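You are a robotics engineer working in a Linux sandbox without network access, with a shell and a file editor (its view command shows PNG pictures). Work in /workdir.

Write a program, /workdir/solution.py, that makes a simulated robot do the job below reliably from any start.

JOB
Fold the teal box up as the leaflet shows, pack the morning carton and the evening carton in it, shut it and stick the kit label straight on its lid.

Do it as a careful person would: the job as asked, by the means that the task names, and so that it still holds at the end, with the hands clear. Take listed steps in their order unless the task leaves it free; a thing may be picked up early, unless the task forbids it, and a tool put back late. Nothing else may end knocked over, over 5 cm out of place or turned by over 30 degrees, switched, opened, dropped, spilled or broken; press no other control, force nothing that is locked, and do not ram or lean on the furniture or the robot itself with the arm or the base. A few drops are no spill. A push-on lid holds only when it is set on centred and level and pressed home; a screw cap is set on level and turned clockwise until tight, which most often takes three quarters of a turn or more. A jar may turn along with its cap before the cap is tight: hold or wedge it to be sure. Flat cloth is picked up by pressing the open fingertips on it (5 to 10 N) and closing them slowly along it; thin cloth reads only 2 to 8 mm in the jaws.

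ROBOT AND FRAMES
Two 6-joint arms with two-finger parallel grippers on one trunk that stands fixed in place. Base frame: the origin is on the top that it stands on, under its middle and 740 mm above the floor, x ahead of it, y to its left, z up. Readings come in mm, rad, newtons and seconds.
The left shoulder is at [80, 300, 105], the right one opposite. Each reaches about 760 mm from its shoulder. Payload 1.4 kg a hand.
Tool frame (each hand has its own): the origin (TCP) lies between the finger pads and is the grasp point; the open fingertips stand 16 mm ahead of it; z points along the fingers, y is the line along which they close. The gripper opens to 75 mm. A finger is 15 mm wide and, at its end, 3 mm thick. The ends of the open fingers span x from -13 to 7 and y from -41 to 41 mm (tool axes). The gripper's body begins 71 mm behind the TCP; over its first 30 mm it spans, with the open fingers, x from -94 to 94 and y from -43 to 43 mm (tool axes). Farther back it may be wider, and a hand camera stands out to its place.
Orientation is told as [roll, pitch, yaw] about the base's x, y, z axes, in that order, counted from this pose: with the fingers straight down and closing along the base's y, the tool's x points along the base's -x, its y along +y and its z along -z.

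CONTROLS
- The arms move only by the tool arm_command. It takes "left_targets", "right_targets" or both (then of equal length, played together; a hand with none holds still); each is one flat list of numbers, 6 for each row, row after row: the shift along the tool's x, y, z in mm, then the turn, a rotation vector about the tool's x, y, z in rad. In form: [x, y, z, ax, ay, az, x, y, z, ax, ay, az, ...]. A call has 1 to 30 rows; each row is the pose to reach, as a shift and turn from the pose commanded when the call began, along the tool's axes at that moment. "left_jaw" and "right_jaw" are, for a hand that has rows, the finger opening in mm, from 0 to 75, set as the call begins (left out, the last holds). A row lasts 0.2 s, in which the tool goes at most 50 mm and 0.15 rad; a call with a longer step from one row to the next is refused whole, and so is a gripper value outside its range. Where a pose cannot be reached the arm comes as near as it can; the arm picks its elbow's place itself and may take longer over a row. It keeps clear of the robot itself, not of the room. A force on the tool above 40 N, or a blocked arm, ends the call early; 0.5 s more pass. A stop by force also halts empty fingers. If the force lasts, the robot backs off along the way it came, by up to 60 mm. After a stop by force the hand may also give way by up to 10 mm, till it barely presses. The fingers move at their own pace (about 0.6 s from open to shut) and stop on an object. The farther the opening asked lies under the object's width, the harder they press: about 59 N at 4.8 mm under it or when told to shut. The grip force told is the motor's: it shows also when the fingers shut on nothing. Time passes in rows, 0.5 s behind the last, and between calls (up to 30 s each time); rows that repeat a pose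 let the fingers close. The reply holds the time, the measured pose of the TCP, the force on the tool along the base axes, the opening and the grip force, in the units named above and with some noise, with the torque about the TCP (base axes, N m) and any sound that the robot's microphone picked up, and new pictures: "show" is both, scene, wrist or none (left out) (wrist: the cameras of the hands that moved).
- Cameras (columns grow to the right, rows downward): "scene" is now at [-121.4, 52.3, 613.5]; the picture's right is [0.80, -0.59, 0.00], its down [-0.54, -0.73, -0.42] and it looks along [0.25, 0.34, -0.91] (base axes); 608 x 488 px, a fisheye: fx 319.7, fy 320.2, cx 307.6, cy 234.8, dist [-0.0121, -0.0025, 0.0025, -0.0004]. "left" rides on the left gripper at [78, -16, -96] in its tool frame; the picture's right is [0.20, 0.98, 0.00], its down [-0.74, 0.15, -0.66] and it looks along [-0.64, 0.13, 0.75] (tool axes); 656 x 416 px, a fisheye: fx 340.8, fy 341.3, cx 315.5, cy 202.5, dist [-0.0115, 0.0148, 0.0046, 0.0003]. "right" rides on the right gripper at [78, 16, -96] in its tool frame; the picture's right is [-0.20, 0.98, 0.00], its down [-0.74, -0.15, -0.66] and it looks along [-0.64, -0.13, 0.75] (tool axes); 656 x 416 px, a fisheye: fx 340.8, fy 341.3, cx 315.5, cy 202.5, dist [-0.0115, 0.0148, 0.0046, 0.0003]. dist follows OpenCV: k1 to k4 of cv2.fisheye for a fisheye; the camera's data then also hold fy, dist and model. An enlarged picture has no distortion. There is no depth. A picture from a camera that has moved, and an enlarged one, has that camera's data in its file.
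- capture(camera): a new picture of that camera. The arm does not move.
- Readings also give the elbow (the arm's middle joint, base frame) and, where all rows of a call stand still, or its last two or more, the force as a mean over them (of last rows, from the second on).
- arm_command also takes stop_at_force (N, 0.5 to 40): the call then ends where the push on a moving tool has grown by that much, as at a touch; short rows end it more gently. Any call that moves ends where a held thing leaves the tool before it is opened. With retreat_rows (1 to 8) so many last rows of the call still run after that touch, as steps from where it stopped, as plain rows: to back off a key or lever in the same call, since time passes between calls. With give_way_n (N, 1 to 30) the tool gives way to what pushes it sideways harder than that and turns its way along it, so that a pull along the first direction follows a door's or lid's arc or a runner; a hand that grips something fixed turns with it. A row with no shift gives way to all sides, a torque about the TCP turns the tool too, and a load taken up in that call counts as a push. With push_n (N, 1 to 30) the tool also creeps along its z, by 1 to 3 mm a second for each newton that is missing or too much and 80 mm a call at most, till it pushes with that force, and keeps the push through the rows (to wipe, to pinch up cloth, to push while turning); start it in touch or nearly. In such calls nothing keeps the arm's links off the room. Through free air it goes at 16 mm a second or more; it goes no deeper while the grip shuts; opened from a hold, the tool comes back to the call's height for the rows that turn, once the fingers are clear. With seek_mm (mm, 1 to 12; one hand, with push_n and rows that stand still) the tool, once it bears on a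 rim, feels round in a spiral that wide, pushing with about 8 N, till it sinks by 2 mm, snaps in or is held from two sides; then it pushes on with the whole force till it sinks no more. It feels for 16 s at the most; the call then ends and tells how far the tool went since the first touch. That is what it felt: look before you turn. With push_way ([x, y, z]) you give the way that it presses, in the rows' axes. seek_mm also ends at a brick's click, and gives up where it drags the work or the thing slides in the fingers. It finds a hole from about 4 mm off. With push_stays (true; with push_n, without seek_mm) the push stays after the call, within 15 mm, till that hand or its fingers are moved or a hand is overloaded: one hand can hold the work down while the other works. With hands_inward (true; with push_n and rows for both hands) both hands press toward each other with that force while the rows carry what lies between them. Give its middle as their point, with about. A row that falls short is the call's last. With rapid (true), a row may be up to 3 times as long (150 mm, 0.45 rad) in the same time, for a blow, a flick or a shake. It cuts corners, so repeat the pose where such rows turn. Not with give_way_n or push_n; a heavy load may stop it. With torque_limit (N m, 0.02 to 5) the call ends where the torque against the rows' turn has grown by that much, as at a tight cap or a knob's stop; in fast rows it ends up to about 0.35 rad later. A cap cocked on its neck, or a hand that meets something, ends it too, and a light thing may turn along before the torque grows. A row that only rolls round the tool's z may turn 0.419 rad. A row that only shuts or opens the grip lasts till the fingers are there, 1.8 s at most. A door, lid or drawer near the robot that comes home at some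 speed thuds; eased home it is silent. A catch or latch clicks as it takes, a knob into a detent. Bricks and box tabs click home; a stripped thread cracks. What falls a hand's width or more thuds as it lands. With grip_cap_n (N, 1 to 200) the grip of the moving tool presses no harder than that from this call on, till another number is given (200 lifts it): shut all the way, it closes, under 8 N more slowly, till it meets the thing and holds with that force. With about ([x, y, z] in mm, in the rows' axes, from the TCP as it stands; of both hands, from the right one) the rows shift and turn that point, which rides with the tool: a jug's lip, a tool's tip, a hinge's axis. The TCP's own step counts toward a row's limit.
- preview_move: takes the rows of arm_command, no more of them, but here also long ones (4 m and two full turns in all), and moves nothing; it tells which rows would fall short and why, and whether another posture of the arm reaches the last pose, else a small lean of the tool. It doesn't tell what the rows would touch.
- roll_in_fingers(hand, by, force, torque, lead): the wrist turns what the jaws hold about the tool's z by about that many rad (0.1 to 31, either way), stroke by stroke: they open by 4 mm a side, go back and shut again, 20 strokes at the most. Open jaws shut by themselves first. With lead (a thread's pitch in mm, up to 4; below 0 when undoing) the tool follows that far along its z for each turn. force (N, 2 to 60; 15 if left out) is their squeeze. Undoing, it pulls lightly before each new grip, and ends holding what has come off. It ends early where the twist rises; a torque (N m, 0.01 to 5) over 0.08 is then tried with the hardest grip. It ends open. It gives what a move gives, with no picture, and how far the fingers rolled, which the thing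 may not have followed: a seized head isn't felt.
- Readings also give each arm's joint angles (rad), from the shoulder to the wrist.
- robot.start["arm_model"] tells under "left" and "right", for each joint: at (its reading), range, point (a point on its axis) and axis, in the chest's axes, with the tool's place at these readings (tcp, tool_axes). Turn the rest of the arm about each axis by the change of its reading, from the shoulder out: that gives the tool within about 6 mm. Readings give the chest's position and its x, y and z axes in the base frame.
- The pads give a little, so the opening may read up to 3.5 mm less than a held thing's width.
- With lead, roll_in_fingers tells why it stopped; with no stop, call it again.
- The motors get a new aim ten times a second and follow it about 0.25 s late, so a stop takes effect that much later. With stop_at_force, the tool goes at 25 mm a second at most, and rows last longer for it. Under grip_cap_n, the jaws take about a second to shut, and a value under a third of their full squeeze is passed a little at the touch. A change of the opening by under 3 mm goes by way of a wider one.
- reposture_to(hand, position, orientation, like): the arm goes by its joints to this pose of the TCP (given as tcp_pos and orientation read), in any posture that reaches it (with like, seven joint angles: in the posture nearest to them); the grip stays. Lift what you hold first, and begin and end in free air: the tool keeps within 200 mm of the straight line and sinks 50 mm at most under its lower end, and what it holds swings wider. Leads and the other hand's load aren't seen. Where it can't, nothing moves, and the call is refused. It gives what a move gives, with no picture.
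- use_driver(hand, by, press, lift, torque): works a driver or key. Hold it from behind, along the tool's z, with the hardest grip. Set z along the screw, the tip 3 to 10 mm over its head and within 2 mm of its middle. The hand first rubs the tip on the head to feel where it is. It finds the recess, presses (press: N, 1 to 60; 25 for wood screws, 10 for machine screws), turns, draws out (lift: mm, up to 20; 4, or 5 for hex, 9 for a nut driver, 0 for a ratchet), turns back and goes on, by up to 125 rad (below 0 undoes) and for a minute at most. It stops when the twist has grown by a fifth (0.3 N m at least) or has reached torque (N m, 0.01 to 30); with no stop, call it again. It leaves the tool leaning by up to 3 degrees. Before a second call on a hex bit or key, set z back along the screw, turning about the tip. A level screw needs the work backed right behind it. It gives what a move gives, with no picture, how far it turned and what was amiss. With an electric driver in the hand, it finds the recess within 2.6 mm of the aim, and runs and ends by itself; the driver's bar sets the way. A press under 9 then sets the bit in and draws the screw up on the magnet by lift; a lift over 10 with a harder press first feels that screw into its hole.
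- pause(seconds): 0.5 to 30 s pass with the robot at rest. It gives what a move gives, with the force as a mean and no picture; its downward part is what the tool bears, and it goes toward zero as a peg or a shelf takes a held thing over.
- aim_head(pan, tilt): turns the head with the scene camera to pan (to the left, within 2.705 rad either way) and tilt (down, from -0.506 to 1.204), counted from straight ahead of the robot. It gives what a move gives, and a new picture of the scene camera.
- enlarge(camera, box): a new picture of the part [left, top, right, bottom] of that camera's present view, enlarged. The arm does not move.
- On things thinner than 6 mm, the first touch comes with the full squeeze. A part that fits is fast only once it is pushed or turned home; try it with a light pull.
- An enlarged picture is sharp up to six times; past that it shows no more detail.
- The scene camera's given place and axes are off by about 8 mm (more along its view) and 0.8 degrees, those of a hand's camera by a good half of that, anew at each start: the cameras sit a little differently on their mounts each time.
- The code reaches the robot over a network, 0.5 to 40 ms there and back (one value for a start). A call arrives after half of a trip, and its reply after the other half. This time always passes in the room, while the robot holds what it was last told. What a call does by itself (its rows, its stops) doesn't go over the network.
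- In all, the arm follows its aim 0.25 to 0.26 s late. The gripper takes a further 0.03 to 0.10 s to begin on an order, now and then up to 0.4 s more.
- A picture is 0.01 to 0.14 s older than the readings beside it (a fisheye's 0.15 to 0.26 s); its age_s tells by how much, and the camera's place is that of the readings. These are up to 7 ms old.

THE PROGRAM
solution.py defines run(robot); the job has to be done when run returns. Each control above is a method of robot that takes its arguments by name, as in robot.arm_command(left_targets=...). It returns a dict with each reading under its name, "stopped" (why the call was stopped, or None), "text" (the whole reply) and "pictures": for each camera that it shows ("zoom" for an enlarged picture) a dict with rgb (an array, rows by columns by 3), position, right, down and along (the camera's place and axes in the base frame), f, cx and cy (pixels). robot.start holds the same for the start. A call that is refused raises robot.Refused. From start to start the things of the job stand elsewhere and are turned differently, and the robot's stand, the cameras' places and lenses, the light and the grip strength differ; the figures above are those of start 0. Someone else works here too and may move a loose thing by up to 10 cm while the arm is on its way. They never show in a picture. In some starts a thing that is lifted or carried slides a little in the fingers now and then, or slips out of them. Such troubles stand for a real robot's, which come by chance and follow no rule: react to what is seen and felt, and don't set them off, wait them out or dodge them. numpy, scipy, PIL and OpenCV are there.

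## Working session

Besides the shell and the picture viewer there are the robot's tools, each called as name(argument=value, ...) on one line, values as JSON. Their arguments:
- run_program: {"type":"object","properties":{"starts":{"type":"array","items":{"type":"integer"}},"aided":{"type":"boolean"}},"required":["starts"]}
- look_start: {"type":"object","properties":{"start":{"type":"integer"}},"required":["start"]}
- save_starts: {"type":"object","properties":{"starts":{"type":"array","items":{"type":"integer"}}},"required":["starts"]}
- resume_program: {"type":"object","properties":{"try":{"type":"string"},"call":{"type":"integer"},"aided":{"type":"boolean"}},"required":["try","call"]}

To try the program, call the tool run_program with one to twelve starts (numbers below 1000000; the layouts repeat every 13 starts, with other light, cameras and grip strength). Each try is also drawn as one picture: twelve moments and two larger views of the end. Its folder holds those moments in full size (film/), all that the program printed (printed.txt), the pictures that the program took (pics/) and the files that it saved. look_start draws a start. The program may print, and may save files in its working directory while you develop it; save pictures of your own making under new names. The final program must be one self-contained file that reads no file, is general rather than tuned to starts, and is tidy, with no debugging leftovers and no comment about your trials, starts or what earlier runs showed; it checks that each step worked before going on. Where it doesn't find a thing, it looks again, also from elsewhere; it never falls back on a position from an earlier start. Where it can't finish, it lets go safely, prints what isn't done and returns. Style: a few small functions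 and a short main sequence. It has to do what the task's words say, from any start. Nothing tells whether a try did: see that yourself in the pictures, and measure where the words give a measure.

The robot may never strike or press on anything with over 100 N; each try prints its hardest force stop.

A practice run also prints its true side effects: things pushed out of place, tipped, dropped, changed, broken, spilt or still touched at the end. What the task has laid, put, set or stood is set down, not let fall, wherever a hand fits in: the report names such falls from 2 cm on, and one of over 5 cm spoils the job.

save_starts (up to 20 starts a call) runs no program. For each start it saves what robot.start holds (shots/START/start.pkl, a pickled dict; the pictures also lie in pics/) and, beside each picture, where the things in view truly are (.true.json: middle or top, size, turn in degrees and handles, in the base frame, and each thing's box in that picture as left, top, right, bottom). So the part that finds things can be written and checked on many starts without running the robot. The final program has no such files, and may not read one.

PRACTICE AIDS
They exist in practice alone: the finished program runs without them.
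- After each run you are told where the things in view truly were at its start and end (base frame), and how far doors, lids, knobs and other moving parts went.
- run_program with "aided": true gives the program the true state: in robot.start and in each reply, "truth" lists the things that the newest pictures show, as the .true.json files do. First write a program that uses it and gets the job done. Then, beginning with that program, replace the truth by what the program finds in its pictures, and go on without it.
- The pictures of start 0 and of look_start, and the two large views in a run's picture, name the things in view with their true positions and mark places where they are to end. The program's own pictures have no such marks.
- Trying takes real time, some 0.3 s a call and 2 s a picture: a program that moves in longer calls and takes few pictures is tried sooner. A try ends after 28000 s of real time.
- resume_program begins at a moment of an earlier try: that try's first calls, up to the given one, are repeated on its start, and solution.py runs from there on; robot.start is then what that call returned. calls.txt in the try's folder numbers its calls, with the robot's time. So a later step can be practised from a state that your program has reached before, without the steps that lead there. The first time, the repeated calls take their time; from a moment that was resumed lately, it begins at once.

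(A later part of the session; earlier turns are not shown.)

```bash
cd /workdir/dev; wc -l kin.py box.py see.py cal.py rig.py find.py plan.py lay.py fold.py side.py pack.py lid.py label.py main.py; cat kin.py rig.py
```

```text
  204 kin.py
   82 box.py
  219 see.py
   65 cal.py
  273 rig.py
  107 find.py
  111 plan.py
  125 lay.py
  201 fold.py
  137 side.py
   74 pack.py
   95 lid.py
  136 label.py
  190 main.py
 2019 total
import itertools
from functools import cached_property, partial

import cv2
import numpy as np
from scipy.ndimage import map_coordinates, maximum_filter, median_filter
from scipy.optimize import least_squares
from scipy.spatial.transform import Rotation

# ---- Poses: 4 x 4 matrices in millimetres, singly or stacked ----

X, Y, Z = np.eye(3)
SAME = np.eye(4)


def turn(axis, angle):
    i, j = {"x": (1, 2), "y": (2, 0), "z": (0, 1)}[axis]
    T = np.zeros((*np.shape(angle), 4, 4)) + SAME
    T[..., i, i] = T[..., j, j] = np.cos(angle)
    T[..., j, i], T[..., i, j] = np.sin(angle), -np.sin(angle)
    return T


def shift(x=0.0, y=0.0, z=0.0):
    T = np.zeros((*np.broadcast(x, y, z).shape, 4, 4)) + SAME
    T[..., 0, 3], T[..., 1, 3], T[..., 2, 3] = x, y, z
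    return T


def place(x, y, yaw):
    return shift(x, y) @ turn("z", yaw)


def place_of(T):
    return np.stack([T[..., 0, 3], T[..., 1, 3], np.arctan2(T[..., 1, 0], T[..., 0, 0])], -1)


def hinged(point, axis, degrees):
    return shift(*point) @ turn(axis, np.radians(degrees)) @ shift(*np.negative(point))


def frame(R, p):
    T = np.eye(4)
    T[:3, :3], T[:3, 3] = R, p
    return T


def inverse(T):
    return np.linalg.inv(T)


def carry(T, points):
    return np.einsum("...ij,...j->...i", T[..., :3, :3], points) + T[..., :3, 3]


def length(v):
    return np.sqrt(np.einsum("...i,...i", v, v))


def unit(v):
    return v / length(v)[..., None]


def ray(flat, up, degrees):
    """The direction that has turned by so much from flat toward up."""
    return np.cos(np.radians(degrees)) * flat + np.sin(np.radians(degrees)) * up


def aim(p, z, x):
    """The pose at p with its z along z and its x as near to x as may be."""
    y = unit(np.cross(z, x))
    return frame(np.c_[np.cross(y, unit(z)), y, unit(z)], p)


def to_row(T):
    return np.concatenate([T[..., :3, 3], Rotation.from_matrix(T[..., :3, :3]).as_rotvec()], -1)


def from_row(row):
    return frame(Rotation.from_rotvec(row[3:6]).as_matrix(), row[:3])


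def between(A, B, step, swing=0.085, least=1):
    """Poses on the straight way from A, which is left out, to B."""
    row = to_row(inverse(A) @ B)
    n = int(np.ceil(max(length(row[:3]) / step, length(row[3:]) / swing, least, 1)))
    return [A @ from_row(row * (i + 1) / n) for i in range(n)]


def grid(*ranges):
    """All combinations of the values, one flat array for each range."""
    return [axis.ravel() for axis in np.meshgrid(*ranges)]


def best(options):
    return max(options, key=lambda option: option[0])


# ---- The arms' build ----

SIDE = {"left": 1.0, "right": -1.0}
DOWN = np.diag([-1.0, 1.0, -1.0])
UPPER_ARM, FOREARM, FOREARM_BEND = 264.0, np.hypot(245.0, 60.0), np.arctan2(60.0, 245.0)
WRIST, HAND, CRANK = 74.0, 166.3, 44.0
LOW = np.array([-2.0, -1.536, 0.6, -1.536, 0.035, -2.059])
HIGH = np.array([1.85, 2.059, 3.054, 1.536, 3.107, 2.059])
STIFFNESS = np.array([80.0, 80.0, 80.0, 10.0, 10.0, 10.0])
FRICTION = np.array([0.003, 0.0105, 0.010, 0.005, 0.007, 0.006])
TIP, CORNER = (0.5, 0.0, 16.0), (5.8, 0.0, 16.0)
# Balls that cover the hand, the forearm and the upper arm: link, middle and radius.
BALLS = np.array([(4, -18, 0, -28, 26), (3, 0, 0, 0, 37), (2, 74, 0, 68, 36), (2, 12, 0, 16, 44), (4, 82, -15, -107, 18),
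                  (4, -44, 0, -115, 38), *((4, x, y, -74, r) for x, r in ((-77, 24), (-11, 30)) for y in (-25, 25)),
                  *((1, x, 0, 60, 40) for x in (65, 130, 195)), (1, 0, 0, 0, 55),
                  *((0, 0, 0, z, 41) for z in (200, 150, 100, 50)), (0, 0, 0, 0, 50)], float)
HAND_BALLS, UPPER_BALLS = np.s_[..., :10, :], np.s_[..., 14:19, :]
# The same for the arms' feet and for the head's mast: middle and radius.
BODY = np.array([*((60, y, z, r) for y in (300, -300) for z, r in ((70, 64), (0, 88))), (0, 0, 15, 55),
                 *((24 - 0.31 * z, 0, z, 28) for z in range(70, 400, 30))], float)


def links(hand, q):
    """Frames of shoulder, elbow, wrist, hand root and tool at the joint angles q."""
    s, q = SIDE[hand], np.moveaxis(q, -1, 0)
    shoulder = shift(60, 300 * s, 105) @ turn("z", -s * q[0]) @ shift(20) @ turn("y", q[1])
    elbow = shoulder @ shift(z=UPPER_ARM) @ turn("y", q[2] - np.pi / 2)
    wrist = elbow @ shift(245, 0, 60) @ turn("y", q[3])
    root = wrist @ shift(WRIST) @ turn("z", s * (q[4] - np.pi / 2))
    tool = root @ turn("x", -s * q[5]) @ (shift(HAND, 0, -CRANK) @ turn("y", np.pi / 2))
    return shoulder, elbow, wrist, root, tool


def forward(hand, q):
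    return links(hand, q)[-1]


def joints(hand, T):
    """Joint angles that put the tool at T, whether or not they lie within their ranges."""
    s = SIDE[hand]
    x, y, z = np.moveaxis(carry(T, [-CRANK, 0, -HAND]) - [60, 300 * s, 105], -1, 0)
    R = turn("z", -np.arctan2(y, x)) @ T
    swing, pitch = np.arcsin(np.clip(R[..., 1, 2], -1, 1)), np.arctan2(R[..., 0, 2], R[..., 2, 2]) % (2 * np.pi) - np.pi / 2
    out, up = np.hypot(x, y) - 20 - WRIST * np.cos(pitch), z + WRIST * np.sin(pitch)
    bend = np.arccos(np.clip((out**2 + up**2 - UPPER_ARM**2 - FOREARM**2) / (2 * UPPER_ARM * FOREARM), -1, 1))
    lean = np.arctan2(out, up) - np.arctan2(FOREARM * np.sin(bend), UPPER_ARM + FOREARM * np.cos(bend))
    elbow, R = bend + FOREARM_BEND, turn("z", -swing) @ turn("y", -pitch) @ R
    roll = np.arctan2(R[..., 1, 0], -R[..., 2, 0])
    return np.stack([-s * np.arctan2(y, x), lean, elbow, pitch - lean - elbow + np.pi / 2, np.pi / 2 + s * swing, -s * roll], -1)


def levers(hand, q):
    """How the fingertips move with each joint, in metres for a radian."""
    shoulder, elbow, wrist, root, tool = (F[..., :3, :] for F in links(hand, q))
    s, foot = SIDE[hand], shoulder[..., 3] * Z + [60, 300 * SIDE[hand], 0]
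    axes = np.stack([-s * unit(foot * Z), shoulder[..., 1], elbow[..., 1], wrist[..., 1], s * root[..., 2], -s * root[..., 0]], -2)
    pivots = np.stack([foot] + [F[..., 3] for F in (shoulder, elbow, wrist, root, root)], -2)
    return 1e-3 * np.cross(axes, carry(tool, TIP)[..., None, :] - pivots)


def give(hand, q, push):
    """How far the soft joints give way when the fingertips exert a force, short of where the arm would count as blocked."""
    arms = levers(hand, q)
    angles = np.einsum("...ij,...j->...i", arms, push) / STIFFNESS
    return angles / np.maximum(length(np.einsum("...ij,...i->...j", arms, angles)) / 0.078, 1)[..., None]


def balls(hand, q, more=()):
    """Middles and radii of the balls that cover an arm."""
    table = np.vstack([BALLS, *more])
    middles = carry(np.stack(links(hand, q), -3)[..., table[:, 0].astype(int), :, :], table[:, 1:4] * [1, SIDE[hand], 1])
    return as_balls(middles, table[:, 4:])


def as_balls(points, radius=0):
    return np.concatenate([points, 0 * points[..., :1] + radius], -1)


def gap(a, b):
    a, b = a[..., :, None, :], b[..., None, :, :]
    return (length(a[..., :3] - b[..., :3]) - a[..., 3] - b[..., 3]).min((-1, -2))


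def body_gap(own):
    """The least gap between a hand and its own upper arm or the robot's fixed parts."""
    return np.minimum(gap(own[HAND_BALLS], own[UPPER_BALLS]), gap(own[HAND_BALLS], BODY))


def post_gap(a, posts):
    """The least gap between balls and upright posts, which are given by x, y, radius, height and taper."""
    a = a[..., None, :]
    aside = length(a[..., :2] - posts[:, :2]) - posts[:, 2] + posts[:, 4] * a[..., 2]
    return (np.maximum(aside / np.hypot(1, posts[:, 4]), a[..., 2] - posts[:, 3]) - a[..., 3]).min((-1, -2), initial=999)


def leeway(q):
    """The joints' least distance from their limits, reckoned as millimetres of room."""
    return 200 * (np.minimum(q - LOW, HIGH - q).min(-1) - 0.02)


def rpy_pose(p, rpy):
    return frame(Rotation.from_euler("xyz", rpy).as_matrix() @ DOWN, p)


def pose_rpy(T):
    return Rotation.from_matrix(T[:3, :3] @ DOWN).as_euler("xyz")
from cal import *
import re  # top
from scipy.sparse.csgraph import dijkstra  # top

# ---- Moving the arms ----

OPEN = 75.0
PARKED = np.array([-0.3, -0.3, 1.75, 1.1, 1.57, 0.0])
UPRIGHT = aim([0, 0, 0], -Z, -Y)
# Upright cylinders round the things, in their own frames: x, y and radius. The label stands for its feeder.
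BULKS = {"label": [(0, -10, 42)] + [(x, y, 42) for x in (-28, 28) for y in (12, 68)],
         **dict.fromkeys(("morning", "evening"), [(-23, 0, 30), (23, 0, 30)])}


class Trouble(Exception):
    pass


def cheapest_way(postures, lack):
    """The best way from the first posture to the second by way of others, and the room that it lacks at its worst."""
    costs, lacks = length((postures[:, None] - postures) * [1, 1, 1, 0.6, 0.5, 0.4]) + 0.1, {}
    while True:
        way, onward = [0], dijkstra(costs, indices=1, return_predecessors=True)[1]
        while way[-1] != 1:
            way.append(onward[way[-1]])
        legs = list(zip(way, way[1:]))
        if all(leg in lacks for leg in legs):
            return postures[way], max(lacks[leg] for leg in legs)
        a, b = min((leg for leg in legs if leg not in lacks), key=min)
        passed = np.linspace(postures[a], postures[b], 4 + int(14 * costs[a, b]))
        lacks[a, b] = lacks[b, a] = lack(passed[1:-1]).max()
        costs[a, b] = costs[b, a] = costs[a, b] + (lacks[a, b] / 6) ** 2


class Arm:
    """One arm, led through stations: true poses, each with the force that the fingertips are to exert there."""

    def __init__(self, rig, hand):
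        self.rig, self.hand, self.errors = rig, hand, ERROR_MEAN
        self.side, self.mirror = -SIDE[hand], np.array([-SIDE[hand], 1, 1])
        self.jaw, self.grip, self.load, self.trail, self.springs, self.clicked = OPEN, None, [], [], None, False
        self.hear(rig.state)
        self.restart(self.read, lost=True)

    def restart(self, sent, lost):
        self.sent, self.wanted, self.drag, self.lost = sent, joints(self.hand, sent), np.zeros(6), lost
        self.goal, self.push = true_pose(self.hand, self.errors, self.wanted), np.zeros(3)

    def hear(self, state):
        self.read = rpy_pose(state[self.hand + "_tcp_pos"], state[self.hand + "_orientation"])
        self.q, self.width = joints(self.hand, self.read), state[self.hand + "_gripper_width"]
        self.clicked |= "heard: click" in state.get("text", "")

    @property
    def other(self):
        return self.rig.arms["left" if self.hand == "right" else "right"]

    @property
    def strain(self):
        return joints(self.hand, self.sent) - FRICTION * self.drag - self.q

    @property
    def pose(self):
        return true_pose(self.hand, self.errors, self.q, STIFFNESS * self.strain)

    @property
    def felt(self):
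        """The force that the fingertips exert, told by how far the soft joints give way."""
        return np.linalg.lstsq(levers(self.hand, self.q) / (STIFFNESS * FRICTION)[:, None], self.strain / FRICTION, rcond=None)[0]

    def at(self, where, stance, point=TIP, push=(0, 0, 0), box=None):
        """A station for a point of the hand, in the box's frame, mirrored so that x points to this hand's own side.

        The stance gives in degrees the hand's lean outward, its lean to the front and its spin from the front outward.
        """
        (out, front, spin), box = np.radians(stance), self.rig.box if box is None else box
        T = shift(*self.mirror * where) @ turn("y", self.side * out) @ turn("x", front) @ turn("z", self.side * spin)
        return box @ T @ UPRIGHT @ shift(*-self.mirror[[1, 0, 2]] * point), box[:3, :3] @ (self.mirror * push)

    def where(self, point=TIP, pose=None):
        T = inverse(self.rig.box) @ (self.pose if pose is None else pose)
        return self.mirror * carry(T, self.mirror[[1, 0, 2]] * point)

    def lag(self, station):
        """How far the fingers have given way sideways from a station, in the axes that stations are given in."""
        behind = (inverse(self.pose) @ station[0])[:2, 3]
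        return self.mirror * (self.rig.box[:3, :3].T @ self.pose[:3, :2] @ behind)

    def joints(self, T):
        return true_joints(self.hand, self.errors, T)

    def balls(self, q):
        """The balls that cover this arm with its fingertips and its load."""
        tips = [(4, -3, s * max(self.jaw, self.width) / 2, 3, 14) for s in (1, -1)]
        return balls(self.hand, q, tips + self.load)

    def room(self, T, jaw=0):
        """Millimetres by which poses keep clear of the joints' limits, the robot itself, the table and the things about."""
        q, own = self.joints(T), balls(self.hand, joints(self.hand, T))[HAND_BALLS]
        height, parked = (own[..., 1:, 2] - own[..., 1:, 3]).min(-1), gap(own, balls(self.other.hand, PARKED)[UPPER_BALLS])
        own = np.concatenate([own, as_balls(carry(T[..., None, :, :], [(0, s * jaw / 2, 16) for s in (1, -1)]))], -2)
        return np.min([leeway(q), body_gap(balls(self.hand, q)), parked, post_gap(own, self.rig.obstacles()), height + 8], 0)

    def commands(self, path):
        """Joint commands that lead by as much as the joints' friction and the force will hold the arm back."""
        poses, pushes = (np.array(column) for column in zip(*path))
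        wanted = np.clip(self.joints(poses), LOW + 0.03, HIGH - 0.03)
        led = wanted + give(self.hand, wanted, pushes)
        for i, q in enumerate(wanted):
            self.drag, self.wanted = np.clip(self.drag + 3 * (q - self.wanted) / FRICTION, -1, 1), q
            led[i] += FRICTION * self.drag
        self.goal, self.push = path[-1]
        return np.vstack([joints(self.hand, self.sent), np.clip(led, LOW + 0.015, HIGH - 0.015)])

    def strides(self, way):
        """The steps between joint angles, each as a share of the longest that a row may be."""
        poses = forward(self.hand, way)
        return (length(to_row(inverse(poses[:-1]) @ poses[1:]).reshape(-1, 2, 3)) / [48, 0.143]).max(1)

    def way(self, stations, step=25.0):
        path = [(self.goal, self.push)]
        for station in stations:
            (T, push), (last, pushed) = station if isinstance(station, tuple) else (station, np.zeros(3)), path[-1]
            poses = between(last, T, step, least=length(push - pushed) / 2.5)
            path += [(P, pushed + (push - pushed) * (i + 1) / len(poses)) for i, P in enumerate(poses)]
        return path[1:]

    def move(self, *stations, jaw=None, cap=200, step=25.0, rest=0):
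        path = self.way(stations, step)
        if self.springs is None:
            self.trail += [(inverse(self.rig.box) @ T, self.jaw) for T, _ in [(self.goal, 0)] + path[1:-1:2]]
        self.rig.play({self: path + path[-1:] * rest}, jaw, cap)
        self.rig.check(length(self.felt) < length(self.push) + 11, f"the {self.hand} hand is blocked")

    def pinch(self, cap, thinnest, thickest):
        self.move(self.goal, jaw=0, cap=cap, rest=6)
        self.rig.check(thinnest <= self.width <= thickest, f"the {self.hand} hand's grasp missed")

    def leave(self, *stations, **options):
        """Moves on to a place in free air, from which there is no need to go back."""
        self.move(*stations, **options)
        self.trail, self.springs = [], None

    def rise(self, height, **options):
        self.leave(self.goal, shift(z=height) @ self.goal, **options)

    def will_leave(self, *steps, springs=()):
        """Lays down the stations and jaw openings by which the hand is to let go, and how folds will then spring back."""
        self.trail, self.springs = [(inverse(self.rig.box) @ station[0], jaw) for station, jaw in steps[::-1]], springs

    def release(self):
        """Gets clear of the box by the way that was laid down, or else by the way that the hand came."""
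        self.rig.folds.update(self.springs or {})
        trail, self.grip, self.springs = self.trail[::-1], None, None
        for jaw, steps in itertools.groupby(trail, key=lambda step: step[1]):
            poses = [self.rig.box @ T for T, _ in steps]
            del self.trail[-len(poses):]
            self.rig.play({self: self.way([self.goal] * (1 if jaw == self.jaw else 4) + poses, 18)}, None if jaw == self.jaw else jaw)

    def clearance(self, q, about):
        """Millimetres by which postures keep clear of some balls, the things about, the table and the robot itself."""
        own, posts = self.balls(q), np.vstack([self.rig.obstacles(), (0, 0, 2000, 0, 0)])
        reach = carry(turn("z", SIDE[self.hand] * q[:, 0]), own[:, 1, :3] - [60, 300 * SIDE[self.hand], 0])[:, 0]
        return np.min([gap(own, about), post_gap(own, posts), body_gap(own) + 8, reach - 25], 0)

    def stopovers(self, ends):
        """Postures drawn back from both ends of a way, and more at random about it and toward the parked one."""
        T, draw = forward(self.hand, ends), self.rig.chance.uniform
        drawn = [joints(self.hand, shift(z=up) @ T @ shift(z=-back)) for up, back in ((50, 0), (0, 50), (50, 50), (0, 110))]
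        along = ends[0] + draw(-0.3, 1.3, (300, 1)).clip(0, 1) * (ends[1] - ends[0])
        along[:, 1:] += draw(-1, 1, (300, 1)).clip(0) * (PARKED - along)[:, 1:]
        spare = np.array([0.1, 0.1, 0.1, 0.08, 0.45, 0.1])
        return np.vstack([*drawn, along + draw(0.1, 1, (300, 1)) * draw(-0.8, 0.8, (300, 6))]).clip(LOW + spare, HIGH - spare)

    def route(self, end):
        """The postures by which the arm gets to the end on a short way with room to spare."""
        about = np.vstack([self.other.balls(self.other.q), as_balls(self.rig.card())])
        ends = np.array([self.wanted, end])
        least = self.clearance(ends, about) - 3

        def lack(q):
            needed = np.minimum((np.abs(q[:, None] - ends).max(2) * 40 + least).min(1), 25)
            return np.maximum(needed - self.clearance(q, about), 0)

        others = self.stopovers(ends)
        stops, short = cheapest_way(np.vstack([ends, others[lack(others) < 1][:70]]), lack)
        if short > 8: self.rig.note(f"tight route {short:.0f} {least}", self)  # dev
        self.rig.check(short < 22, f"the {self.hand} arm finds no free way")
        return stops

    def travel(self, station, jaw=None):
        """Lets go of the box and goes through free air to a station, joint by joint."""
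        self.release()
        if self.lost:
            T = forward(self.hand, np.clip(joints(self.hand, shift(z=5) @ self.read), LOW + 0.04, HIGH - 0.04))
            self.rig.call("reposture_to", hand=self.hand, position=T[:3, 3].tolist(), orientation=pose_rpy(T).tolist())
            self.restart(T, lost=False)
        self.jaw = self.jaw if jaw is None else jaw
        stops = self.route(np.clip(self.joints(station[0] if isinstance(station, tuple) else station), LOW + 0.03, HIGH - 0.03))
        way = [np.linspace(a, b, int(15 * self.strides(np.linspace(a, b, 13)).max()) + 2)[1:] for a, b in zip(stops, stops[1:])]
        self.rig.play({self: [(T, np.zeros(3)) for T in true_pose(self.hand, self.errors, np.vstack(way))]}, jaw)

    def park(self, posture=PARKED):
        if np.abs(self.wanted - posture).max() > 0.15:
            self.travel(forward(self.hand, posture))

    def look(self):
        self.rig.call("pause", seconds=0.5)
        view = View(self.rig.robot.capture(camera=self.hand)["pictures"][self.hand])
        view.pose = self.pose @ mount(self.hand) @ from_row(self.errors[16:])
        return view


class Rig:
    """The robot, and what is known of the box and of the things about it."""

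    def __init__(self, robot):
        self.robot, self.state, self.chance = robot, robot.start, np.random.default_rng(0)
        self.arms = {hand: Arm(self, hand) for hand in SIDE}
        self.box, self.folds, self.things, self.mishaps = SAME, {}, {}, []
        self.scene, self.scene_error, self.borders, self.walls = None, SAME, None, []

    def note(self, *args, **kwargs): pass  # dev

    def check(self, good, complaint):
        if not good:
            raise Trouble(complaint)

    def call(self, control, **arguments):
        try:
            self.state = getattr(self.robot, control)(**arguments)
        except self.robot.Refused as refusal:
            raise Trouble(str(refusal)) from refusal
        for arm in self.arms.values():
            arm.hear(self.state)
        return self.state

    def obstacles(self):
        things = [(*carry(T, (x, y, 0))[:2], radius, T[2, 3], 0) for name, T in self.things.items() for x, y, radius in BULKS[name]]
        return np.array(things + self.walls, float).reshape(-1, 5)

    def card(self):
        return carry(self.box, folded(self.folds, *list_spots()))

    def park(self):
        for arm in sorted(self.arms.values(), key=lambda arm: arm.grip is not None):
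            arm.park()

    def play(self, paths, jaw=None, cap=200):
        """Plays the arms' paths together; the jaw and the cap on its force are those of the first arm."""
        n, first = max(len(path) for path in paths.values()), next(iter(paths))
        ways = {arm: arm.commands((path + path[-1:] * n)[:n]) for arm, path in paths.items()}
        parts = np.floor(np.max([arm.strides(way) for arm, way in ways.items()], 0)).astype(int) + 1
        marks = np.cumsum(np.repeat(1 / parts, parts))
        order = {} if jaw is None else {first.hand + "_jaw": float(jaw), "grip_cap_n": cap}
        first.jaw = first.jaw if jaw is None else jaw
        for chunk in np.split(marks, range(30, len(marks), 30)):
            for arm, way in ways.items():
                poses = forward(arm.hand, np.transpose([np.interp(chunk, range(n + 1), column) for column in way.T]))
                order[arm.hand + "_targets"], arm.sent = to_row(inverse(arm.sent) @ poses).ravel().tolist(), poses[-1]
            reply, order = self.call("arm_command", **order), {}
            if reply["stopped"] or re.search(rf"would meet|out of reach.*: row (\d+, )*{len(chunk)} \(", reply["text"]):
                return self.take_up(paths, chunk, reply["stopped"] or "a pose was out of reach")

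    def take_up(self, paths, chunk, why):
        """A stop resets both arms' commands. They go on if all it means is that card has left fingers that carry nothing."""
        before = {arm: (arm.goal, arm.push) for arm in self.arms.values()}
        for arm in before:
            arm.restart(arm.read, lost=True)
        stop = re.search(r"row (\d+) \((\w+) hand\).*left the tool", why)
        self.check(stop and not self.arms[stop[2]].load and not self.arms[stop[2]].grip, why)
        done = int(chunk[min(int(stop[1]), len(chunk)) - 1])
        self.play({arm: arm.way(paths.get(arm, [])[done:] or [station]) for arm, station in before.items()})
```

```bash
cd /workdir/dev; cat box.py plan.py fold.py
```

```text
from kin import *

# ---- The box: its x points to its right side, its y to the lid; folds are angles in degrees ----

CARD, LID_TOP = 3.0, 60.0
# Panels of the flat blank: parent, direction from the crease, distance of the crease, corners counter-clockwise.
# The middle panels give their right half alone. The base's angle is the whole box's tilt about its back edge.
MIDDLE_PANELS = {
    "base": (None, (0, 1), 51.5, [(88.2, -51.5), (88.2, 51.5)]),
    "front": ("base", (0, -1), 51.5, [(85, -110.3), (85, -51.5)]),
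    "back": ("base", (0, 1), 51.5, [(85, 51.5), (85, 110.5)]),
    "lid": ("back", (0, 1), 110.5, [(76.6, 110.5), (76.6, 210)]),
    "tuck": ("lid", (0, 1), 210, [(72.8, 210), (72.8, 242.5), (71.2, 250), (66.8, 256.4), (60.4, 260.7), (52.8, 262.3)]),
}
SIDE_PANELS = {
    "outer": ("base", 88.2, [(88.2, -53), (147.3, -53), (147.3, 53), (88.2, 53)]),
    "top": ("outer", 147.3, [(147.3, -49), (154.1, -48.6), (154.1, 48.6), (147.3, 49)]),
    "inner": ("top", 154.1, [(154.1, -48.6), (210.5, -45.7), (210.5, 45.7), (154.1, 48.6)]),
    "front ear": ("front", 85, [(85, -108), (107, -106.7), (131.1, -92.5), (131.1, -58.5), (127.5, -54.8), (85, -54.8)]),
    "back ear": ("back", 85, [(85, 54.8), (127.5, 54.8), (131.1, 58.5), (131.1, 92.5), (107, 106.7), (85, 108)]),
    "wing": ("lid", 76.6, [(76.6, 112.5), (84, 113.3), (92, 117), (102, 124), (111, 133), (120, 144), (127, 155.3),
                           (127, 186), (76.6, 203.5)]),
}


def list_panels():
    panels = {name: (parent, way, at, half + [(-x, y) for x, y in half[::-1]])
              for name, (parent, way, at, half) in MIDDLE_PANELS.items()}
    for side, s in (("right", 1), ("left", -1)):
        for name, (parent, at, corners) in SIDE_PANELS.items():
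            parent = f"{side} {parent}" if parent in SIDE_PANELS else parent
            panels[f"{side} {name}"] = (parent, (s, 0), at, [(s * x, y) for x, y in corners[::s]])
    return panels


def list_rims(step=5.0):
    """Points along all panels' edges: the panel's number, the point and the edge's direction, which corners lack."""
    rims = []
    for number, (*_, corners) in enumerate(PANELS.values()):
        ring = np.c_[corners, np.zeros(len(corners))]
        for a, b in zip(ring, np.roll(ring, -1, 0)):
            n = max(1, int(length(b - a) / step))
            rims += [(number, a + t * (b - a), unit(b - a) * (t > 0)) for t in np.r_[0, (np.arange(n) + 0.5) / n]]
    return [np.array(column) for column in zip(*rims)]


def draw_blank():
    numbers = np.full((600, 600), 255, np.uint8)
    for number, (*_, corners) in enumerate(PANELS.values()):
        cv2.fillConvexPoly(numbers, np.round(corners).astype(np.int32) + 300, number)
    return numbers


PANELS = list_panels()
BLANK = draw_blank()
RIM_PANEL, RIM_POINT, RIM_WAY = list_rims()
RIM_CORNER = ~RIM_WAY.any(1)
CREASES = np.array([shift(dx * at, dy * at, CARD / 2) @ turn("z", np.arctan2(-dx, dy)) for _, (dx, dy), at, _ in PANELS.values()])


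def panel_at(points):
    x, y, _ = np.moveaxis(np.clip(np.round(points) + 300, 0, 599).astype(int), -1, 0)
    return BLANK[y, x]


def list_spots(step=22):
    """Points all over the blank and along its edges, with their panels' numbers."""
    points = np.transpose(grid(range(-220, 221, step), range(-121, 270, step), [0]))
    points = points[panel_at(points) < 255]
    return np.r_[panel_at(points), RIM_PANEL[::4]], np.r_[points, RIM_POINT[::4]]


def panel_frames(folds):
    """Where each panel's flat coordinates have gone."""
    frames, bends = {}, CREASES @ turn("x", np.radians([folds.get(name, 0) for name in PANELS])) @ inverse(CREASES)
    for name, bend in zip(PANELS, bends):
        frames[name] = frames.get(PANELS[name][0], SAME) @ bend
    return frames


def folded(folds, panels=RIM_PANEL, points=RIM_POINT):
    return carry(np.array(list(panel_frames(folds).values()))[panels], points)
from find import *

# ---- Choosing the box's place by rehearsing a step ----

# The mast and the arms' feet as posts; flat card slides under them.
FEET = np.array([(18, 0, 26, 400, 0.25), (60, 300, 44, 150, 0), (60, -300, 44, 150, 0)])


class StandIn(Arm):
    """An arm that only notes the stations that it is sent to."""

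    pose = property(lambda self: self.goal)
    felt = property(lambda self: self.push)

    def travel(self, station, jaw=None):
        self.release()
        self.rig.play({self: self.way([station], 999)[-1:]}, jaw)

    def park(self):
        self.release()
        self.rig.busy.pop(self.hand, None)


class Rehearsal(Rig):
    """Goes through a step without the robot, to tell how much room the arms would have with the box at other places."""

    def __init__(self, rig, hand, step):
        super().__init__(rig.robot)
        self.real, self.folds, self.borders, self.walls = rig, dict(rig.folds), 0 * LANES, rig.walls
        self.arms, self.busy, self.moments = {hand: StandIn(self, hand) for hand in SIDE}, {}, []
        self.shapes = {tuple(self.folds.items())}
        step(self.arms[hand])

    def check(self, good, complaint):
        pass

    def call(self, control, **arguments):
        pass

    def play(self, paths, jaw=None, cap=200):
        self.shapes.add(tuple(self.folds.items()))
        for arm, path in paths.items():
            arm.jaw = arm.jaw if jaw is None else jaw
            for arm.goal, arm.push in path[::-5][::-1]:
                self.busy[arm.hand] = arm.goal, arm.push, arm.jaw
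                self.moments.append(dict(self.busy))

    def room(self, places):
        rooms, known = [], {}
        for moment in self.moments:
            for hand, (T, push, jaw) in moment.items():
                if id(T) not in known:
                    arm = self.real.arms[hand]
                    q = arm.joints(places @ T)
                    # The robot keeps clear of itself by the poses that it is told, which lead by what the joints give.
                    led = q + give(hand, q, places[..., :3, :3] @ push)
                    known[id(T)] = own = balls(hand, np.stack([joints(hand, places @ T), led]))
                    rooms += [arm.room(places @ T, jaw), leeway(led) + 12, body_gap(own[1])]
            if len(moment) == 2:
                rooms.append(gap(*(known[id(T)][..., :13, :] for T, *_ in moment.values())).min(0))
        self.rooms = rooms  # dev
        return np.min(rooms, 0)


def crowding(places, points, posts):
    """How badly points of the box would be in the way of posts at each of the places; low posts matter less."""
    spots = as_balls(carry(places[..., None, :, :], points))
    return np.max([((25 - post_gap(spots, post[None])) / 10) ** 3 * min(post[3] / 60, 1) for post in posts], 0, initial=0)


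def overhang(rig, places, points):
    """How far points of the box lie beyond the free table."""
    spots = carry(places[..., None, :, :], np.array(points, float))
    return (spots[..., 0] - np.interp(spots[..., 1], LANES, rig.borders)).max(-1)


def ill_luck(rig, attempt, places):
    """How often an attempt has gone wrong with the box at about each of the places."""
    return sum(np.exp(-length(place_of(inverse(B) @ places) / [30, 30, 0.2]) ** 2) for failed, B in rig.mishaps if failed == attempt)


def judge(rig, hand, step, spare=8):
    """A function that tells how good places of the box are for a step: by the room, up to 15, less what speaks against them."""
    rehearsal = Rehearsal(rig, hand, step)
    rims = np.array([folded(dict(folds))[::5] for folds in rehearsal.shapes])
    passed, raised = (np.unique(np.vstack(points), axis=0) for points in (rims, rims[:, rims[..., 2].max(0) > 15]))

    def merit(places):
        over = overhang(rig, places, [(-70, 51.5, 0), (70, 51.5, 0)]) + spare
        against = crowding(places, passed, rig.obstacles()) + crowding(places, raised, FEET) + 2 * np.maximum(over, 0)
        return np.minimum(rehearsal.room(places), 15) - against - 6 * ill_luck(rig, (step, hand), places)

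    return merit


def all_of(*merits):
    return lambda places: np.min([merit(places) for merit in merits], 0)


def any_of(*merits):
    return lambda places: np.max([merit(places) for merit in merits], 0)


def best_place(rig, merit, start):
    """The best merit that a random search finds not needlessly far from a start, and its place."""
    found = start
    for spread in (1, 1, 0.4, 0.15):
        others = place_of(found) + spread * rig.chance.uniform(-1, 1, (250, 3)) * [70, 200, 0.6]
        places = np.concatenate([[found], place(*others.T)])
        score, found = best(zip(merit(places) - length(place_of(inverse(start) @ places) * [0.02, 0.02, 3]), places))
    return score, found
from lay import *

# ---- Back wall, front wall and ears ----


def hold(arm, spot, force, stance):
    """Presses the flat card onto the table with the shut fingers."""
    def at(z, force=0):
        return arm.at((*spot, z), stance, CORNER, -force * Z)

    arm.other.park()
    arm.travel(at(35), jaw=1)
    arm.move(at(20), at(12), at(7), at(CARD), at(CARD, force))
    arm.will_leave((at(35), 1))


def follow(arm, at, angles, parts, most):
    """Goes along an arc in several parts, each of which makes up for the hand's lag in the one before."""
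    lag = np.zeros(3)
    for part in np.array_split(angles, parts):
        arm.move(*[at(angle, lag) for angle in part], step=14)
        behind = arm.lag(at(part[-1], 0))
        arm.rig.note(f"follow {np.round(part[-1])} {behind}", arm)  # dev
        arm.rig.check(length(behind) < 2 * most, f"the {arm.hand} hand is stuck")
        lag = np.clip(lag + behind, -most, most)


def take_edge(arm, x):
    """One open finger's corner presses against the wing's cut edge and takes it up by friction; tells whether it held."""
    point, outward, radius = (CORNER[0], -22.5, CORNER[2]), ray(Y, X, 19), 178 - 0.347 * x

    def at(angle, behind=0, force=0, lift=0):
        spot = (x, 51.5, 0) + radius * ray(Y, Z, angle) + behind * outward
        edge = shift(*arm.mirror * spot) @ hinged(0 * Z, "z", -19 * arm.side) @ hinged(0 * Z, "x", 0.5 * angle - 8)
        push = lift * ray(Y, Z, angle + 90) - force * ray(outward, Z, angle)
        return arm.at(0 * Z, (30, 0, 90), point, box=arm.rig.box @ edge)[0], arm.rig.box[:3, :3] @ (arm.mirror * push)

    arm.travel(at(14, 16), jaw=45)
    arm.move(*[at(angle, 8) for angle in (8, 4, 2, 1)], at(0, 7, 0, -2), at(0, 3, 1.5, -1.5), at(0, 0, 3.5, -1), at(0, 0, 5.5, -1), rest=1)
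    arm.will_leave((at(32, 25), 45))
    arm.rig.note("bite", arm, point=point)  # dev
    arm.move(at(0, 0, 5.5, -0.5), *[at(a, 0, min(5.5, 7 - a / 10), min(1.2, a / 8)) for a in np.r_[0:2:0.4, 2:8:1.2, 8:41:2.5]])
    arm.rig.note("lifted", arm, point=point)  # dev
    if held := length(arm.where(point)[1:] - [51.5, 0]) > radius - 7:
        arm.rig.call("pause", seconds=4)
        arm.rig.folds["back"] = 14
        arm.move(*[at(20 + 20 * share, 0, 3 * share, share) for share in (0.8, 0.6, 0.4, 0.2, 0)], at(20, 9))
    return held


def lift_lid(arm):
    hold(arm.other, (0, -10), 13, (25, 0, 90))
    arm.rig.check(any(take_edge(arm, x) for x in (95, 103, 88)), "the finger slips off the card's edge")


def sweep_back(arm, stance, force, top):
    """The shut fingers reach behind the wing's edge and lead the lid and the back wall up; the crease needs time to set."""
    start = arm.rig.folds.get("back") or 18

    def at(angle, shifted=0, force=0, bite=0):
        upright = max(angle, 90)
        where = (97, 51.5, 1.5) + 145 * ray(Y, Z, angle) - min(19, 1.5 * start) * ray(Y, Z, upright) - 4 * ray(Y, Z, upright + 90)
        push = force * ray(Y, Z, angle + 90) - bite * max(0, np.cos(np.radians(angle))) ** 2 * ray(Y, Z, angle)
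        return arm.at(where + shifted, stance(angle), CORNER, push)

    behind = (12 + start / 6) * Y
    arm.travel(at(start, behind + 40 * Z), jaw=1)
    arm.move(at(start, behind), at(start), at(start, bite=2.6), step=12)
    follow(arm, lambda angle, lag: at(angle, lag, force * min(1, (angle - start) / 20), 2.6), np.linspace(start + 4, top, 16), 4, 15)
    arm.rig.call("pause", seconds=9)
    arm.rig.folds["back"] = 0.54 * top
    arm.move(*[at(top - share * (0.42 * top + 10), 0, (1 - share) * force) for share in np.linspace(0, 1, 9)], step=16)
    arm.rise(35)


def bend_back(arm):
    hold(arm.other, (28, -16), 13, (28, 0, 90))
    sweep_back(arm, lambda angle: (35, min(0.3 * angle - 10, 14), min(70 + angle / 3, 90)), 1.1, 98)


def raise_back(arm):
    hold(arm.other, (120, 0), 13, (40, 0, 0))
    sweep_back(arm, lambda angle: (38, 8, 90), 1.3, 142)


def tip_over(arm):
    """Presses the raised lid down, so that the box comes to lie on it or to lean on what stands behind."""
    rig, back = arm.rig, arm.rig.folds.get("back") or 47

    def on_lid(angle, above=0):
        return arm.at((40, 51.5, 5 + above) + 85 * ray(Y, Z, angle), (25, 0, 90), CORNER)

    arm.travel(on_lid(back, 35), jaw=1)
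    arm.move(*[on_lid(angle) for angle in np.linspace(back + 10, 14, 10)], step=12)
    rig.folds.update(back=back, base=16 * bool(rig.walls) - back)
    rig.note("tipped", arm)  # dev
    arm.leave(on_lid(14, 60))
    arm.park()
    locate(rig, ["base"])
    rig.check(rig.folds["base"] < -18, "the box does not stay on its back")


def bend_front(arm):
    """Takes the front wall, which stands in the air while the box lies on its back, and folds it against the table."""
    def on_wall(tilt, slope, before=0, above=0):
        box = arm.rig.box @ hinged((0, 51.5, 0), "x", -tilt) @ hinged((0, -51.5, 1.5), "x", tilt + 90 - slope)
        return arm.at((30, -51.5 - before, 34 - before / 4 + above), (30, 0, 90), CORNER, box=box)

    arm.other.park()
    if not arm.rig.folds.get("base"):
        tip_over(arm)
    tilt = -arm.rig.folds["base"]
    arm.travel(on_wall(tilt, tilt + 35, 22, 45), jaw=60)
    arm.move(on_wall(tilt, tilt + 35, 22), step=12)
    arm.pinch(30, 1, 6)
    arm.rig.note("pinched", arm)  # dev
    arm.move(*[on_wall(share * tilt, 102 + share * (tilt - 67), share * 22) for share in np.linspace(1, 0, 14)], rest=14)
    arm.rig.folds.update(base=0, front=54)
    arm.move(on_wall(0, 85))
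    arm.will_leave((on_wall(0, 85, 20, 10), 50), (on_wall(0, 85, 20, 50), 50))


def on_front(arm, slope=91, force=0, lifted=0, above=0):
    box = shift(z=lifted) @ arm.rig.box @ hinged((0, -51.5, 1.5), "x", 90 - slope)
    lean = 20 if arm.rig.folds.get(arm.hand + " outer") else 33
    return arm.at((62, -51.5, 32 + above), (lean, 0, 90), CORNER, -force * Z, box)


def on_side(arm, slope=90, force=0, lifted=0):
    along = -5 if arm.rig.folds.get(arm.other.hand + " inner", 0) > 75 else 12
    return arm.at((85, along, 26 + lifted), (0, 50, 0), TIP, -force * Z)


def grip_front(arm):
    """Takes the leaning front wall between the upright fingers, which sets it upright, and presses it onto the table."""
    def astride_front(slope, above=0):
        return shift(*arm.rig.box[:3, 1] * (3 - 45 * np.cos(np.radians(slope)))) @ on_front(arm, 85, above=above - 2)[0], 0 * Z

    slope = arm.rig.folds.get("front", 54)
    arm.travel(astride_front(slope, 50), jaw=50)
    arm.move(astride_front(slope), step=14)
    arm.pinch(40, 1, 6)
    arm.grip, arm.rig.folds["front"], rest = on_front, 90, max(slope - 2, 62)
    arm.will_leave((astride_front(rest, 5), 50), (astride_front(rest, 50), 50), springs={"front": rest})
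    if slope < 60:
        arm.move(on_front(arm), on_front(arm, 100, 6), rest=20)
    arm.move(on_front(arm), on_front(arm, force=8))
    arm.rig.note("gripped", arm, point=CORNER)  # dev


def grip_side(arm):
    """Clamps a finished side wall, and with it the ears within."""
    before = shift(*arm.rig.box[:3, :3] @ [15 * arm.side, -35, 0]) @ on_side(arm, lifted=60)[0], 0 * Z
    arm.travel(before, jaw=34)
    arm.move(on_side(arm, lifted=50), on_side(arm), step=14)
    arm.pinch(45, 6.5, 12)
    arm.grip = on_side
    arm.will_leave((on_side(arm, lifted=50), 30), (before, 30))
    arm.move(on_side(arm, force=8))
    arm.rig.note("clamped", arm)  # dev


def take_hold(arm, grip):
    if arm.grip is not grip:
        arm.rig.park()
        locate(arm.rig)
        (grip_front if grip is on_front else grip_side)(arm)
        locate(arm.rig)


def fold_flap(arm, name, at, force, top):
    """Pushes an ear or a wing well past its place, to which it then springs back."""
    start = arm.rig.folds.get(name, 0)
    arm.travel(at(start - 18, 35 * X + 25 * Z), jaw=1)
    arm.move(at(start - 18, 25 * X), at(start - 18), step=14)
    follow(arm, lambda angle, lag: at(angle, lag, force), np.linspace(start, top, 12), 3, 8)
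    arm.rig.call("pause", seconds=5)
    arm.rig.folds[name] = 88
    arm.leave(*[at(angle) for angle in (130, 110, 90, 70)], at(70, 30 * X + 28 * Z))


def fold_ear(arm, wall):
    take_hold(arm.other, on_front)
    s = PANELS[wall][1][1]
    leaning = hinged((0, s * 51.5, 1.5), "x", s * (arm.rig.folds[wall] - 90))

    def at(angle, shifted=0, force=0):
        way = ray(X, -s * Y, angle + 90)
        where = carry(leaning, (85, s * 51.5, 34) + 34 * ray(X, -s * Y, angle) - 8 * way)
        stance = (21, 0, 90) if wall == "front" else (42, np.interp(angle, [10, 90], [0, 30]), np.interp(angle, [70, 130], [0, 80]))
        return arm.at(where + shifted, stance, TIP, force * way)

    fold_flap(arm, f"{arm.hand} {wall} ear", at, 1.3, 154 + 4 * s)


def fold_front_ear(arm):
    fold_ear(arm, "front")


def fold_back_ear(arm):
    fold_ear(arm, "back")
```

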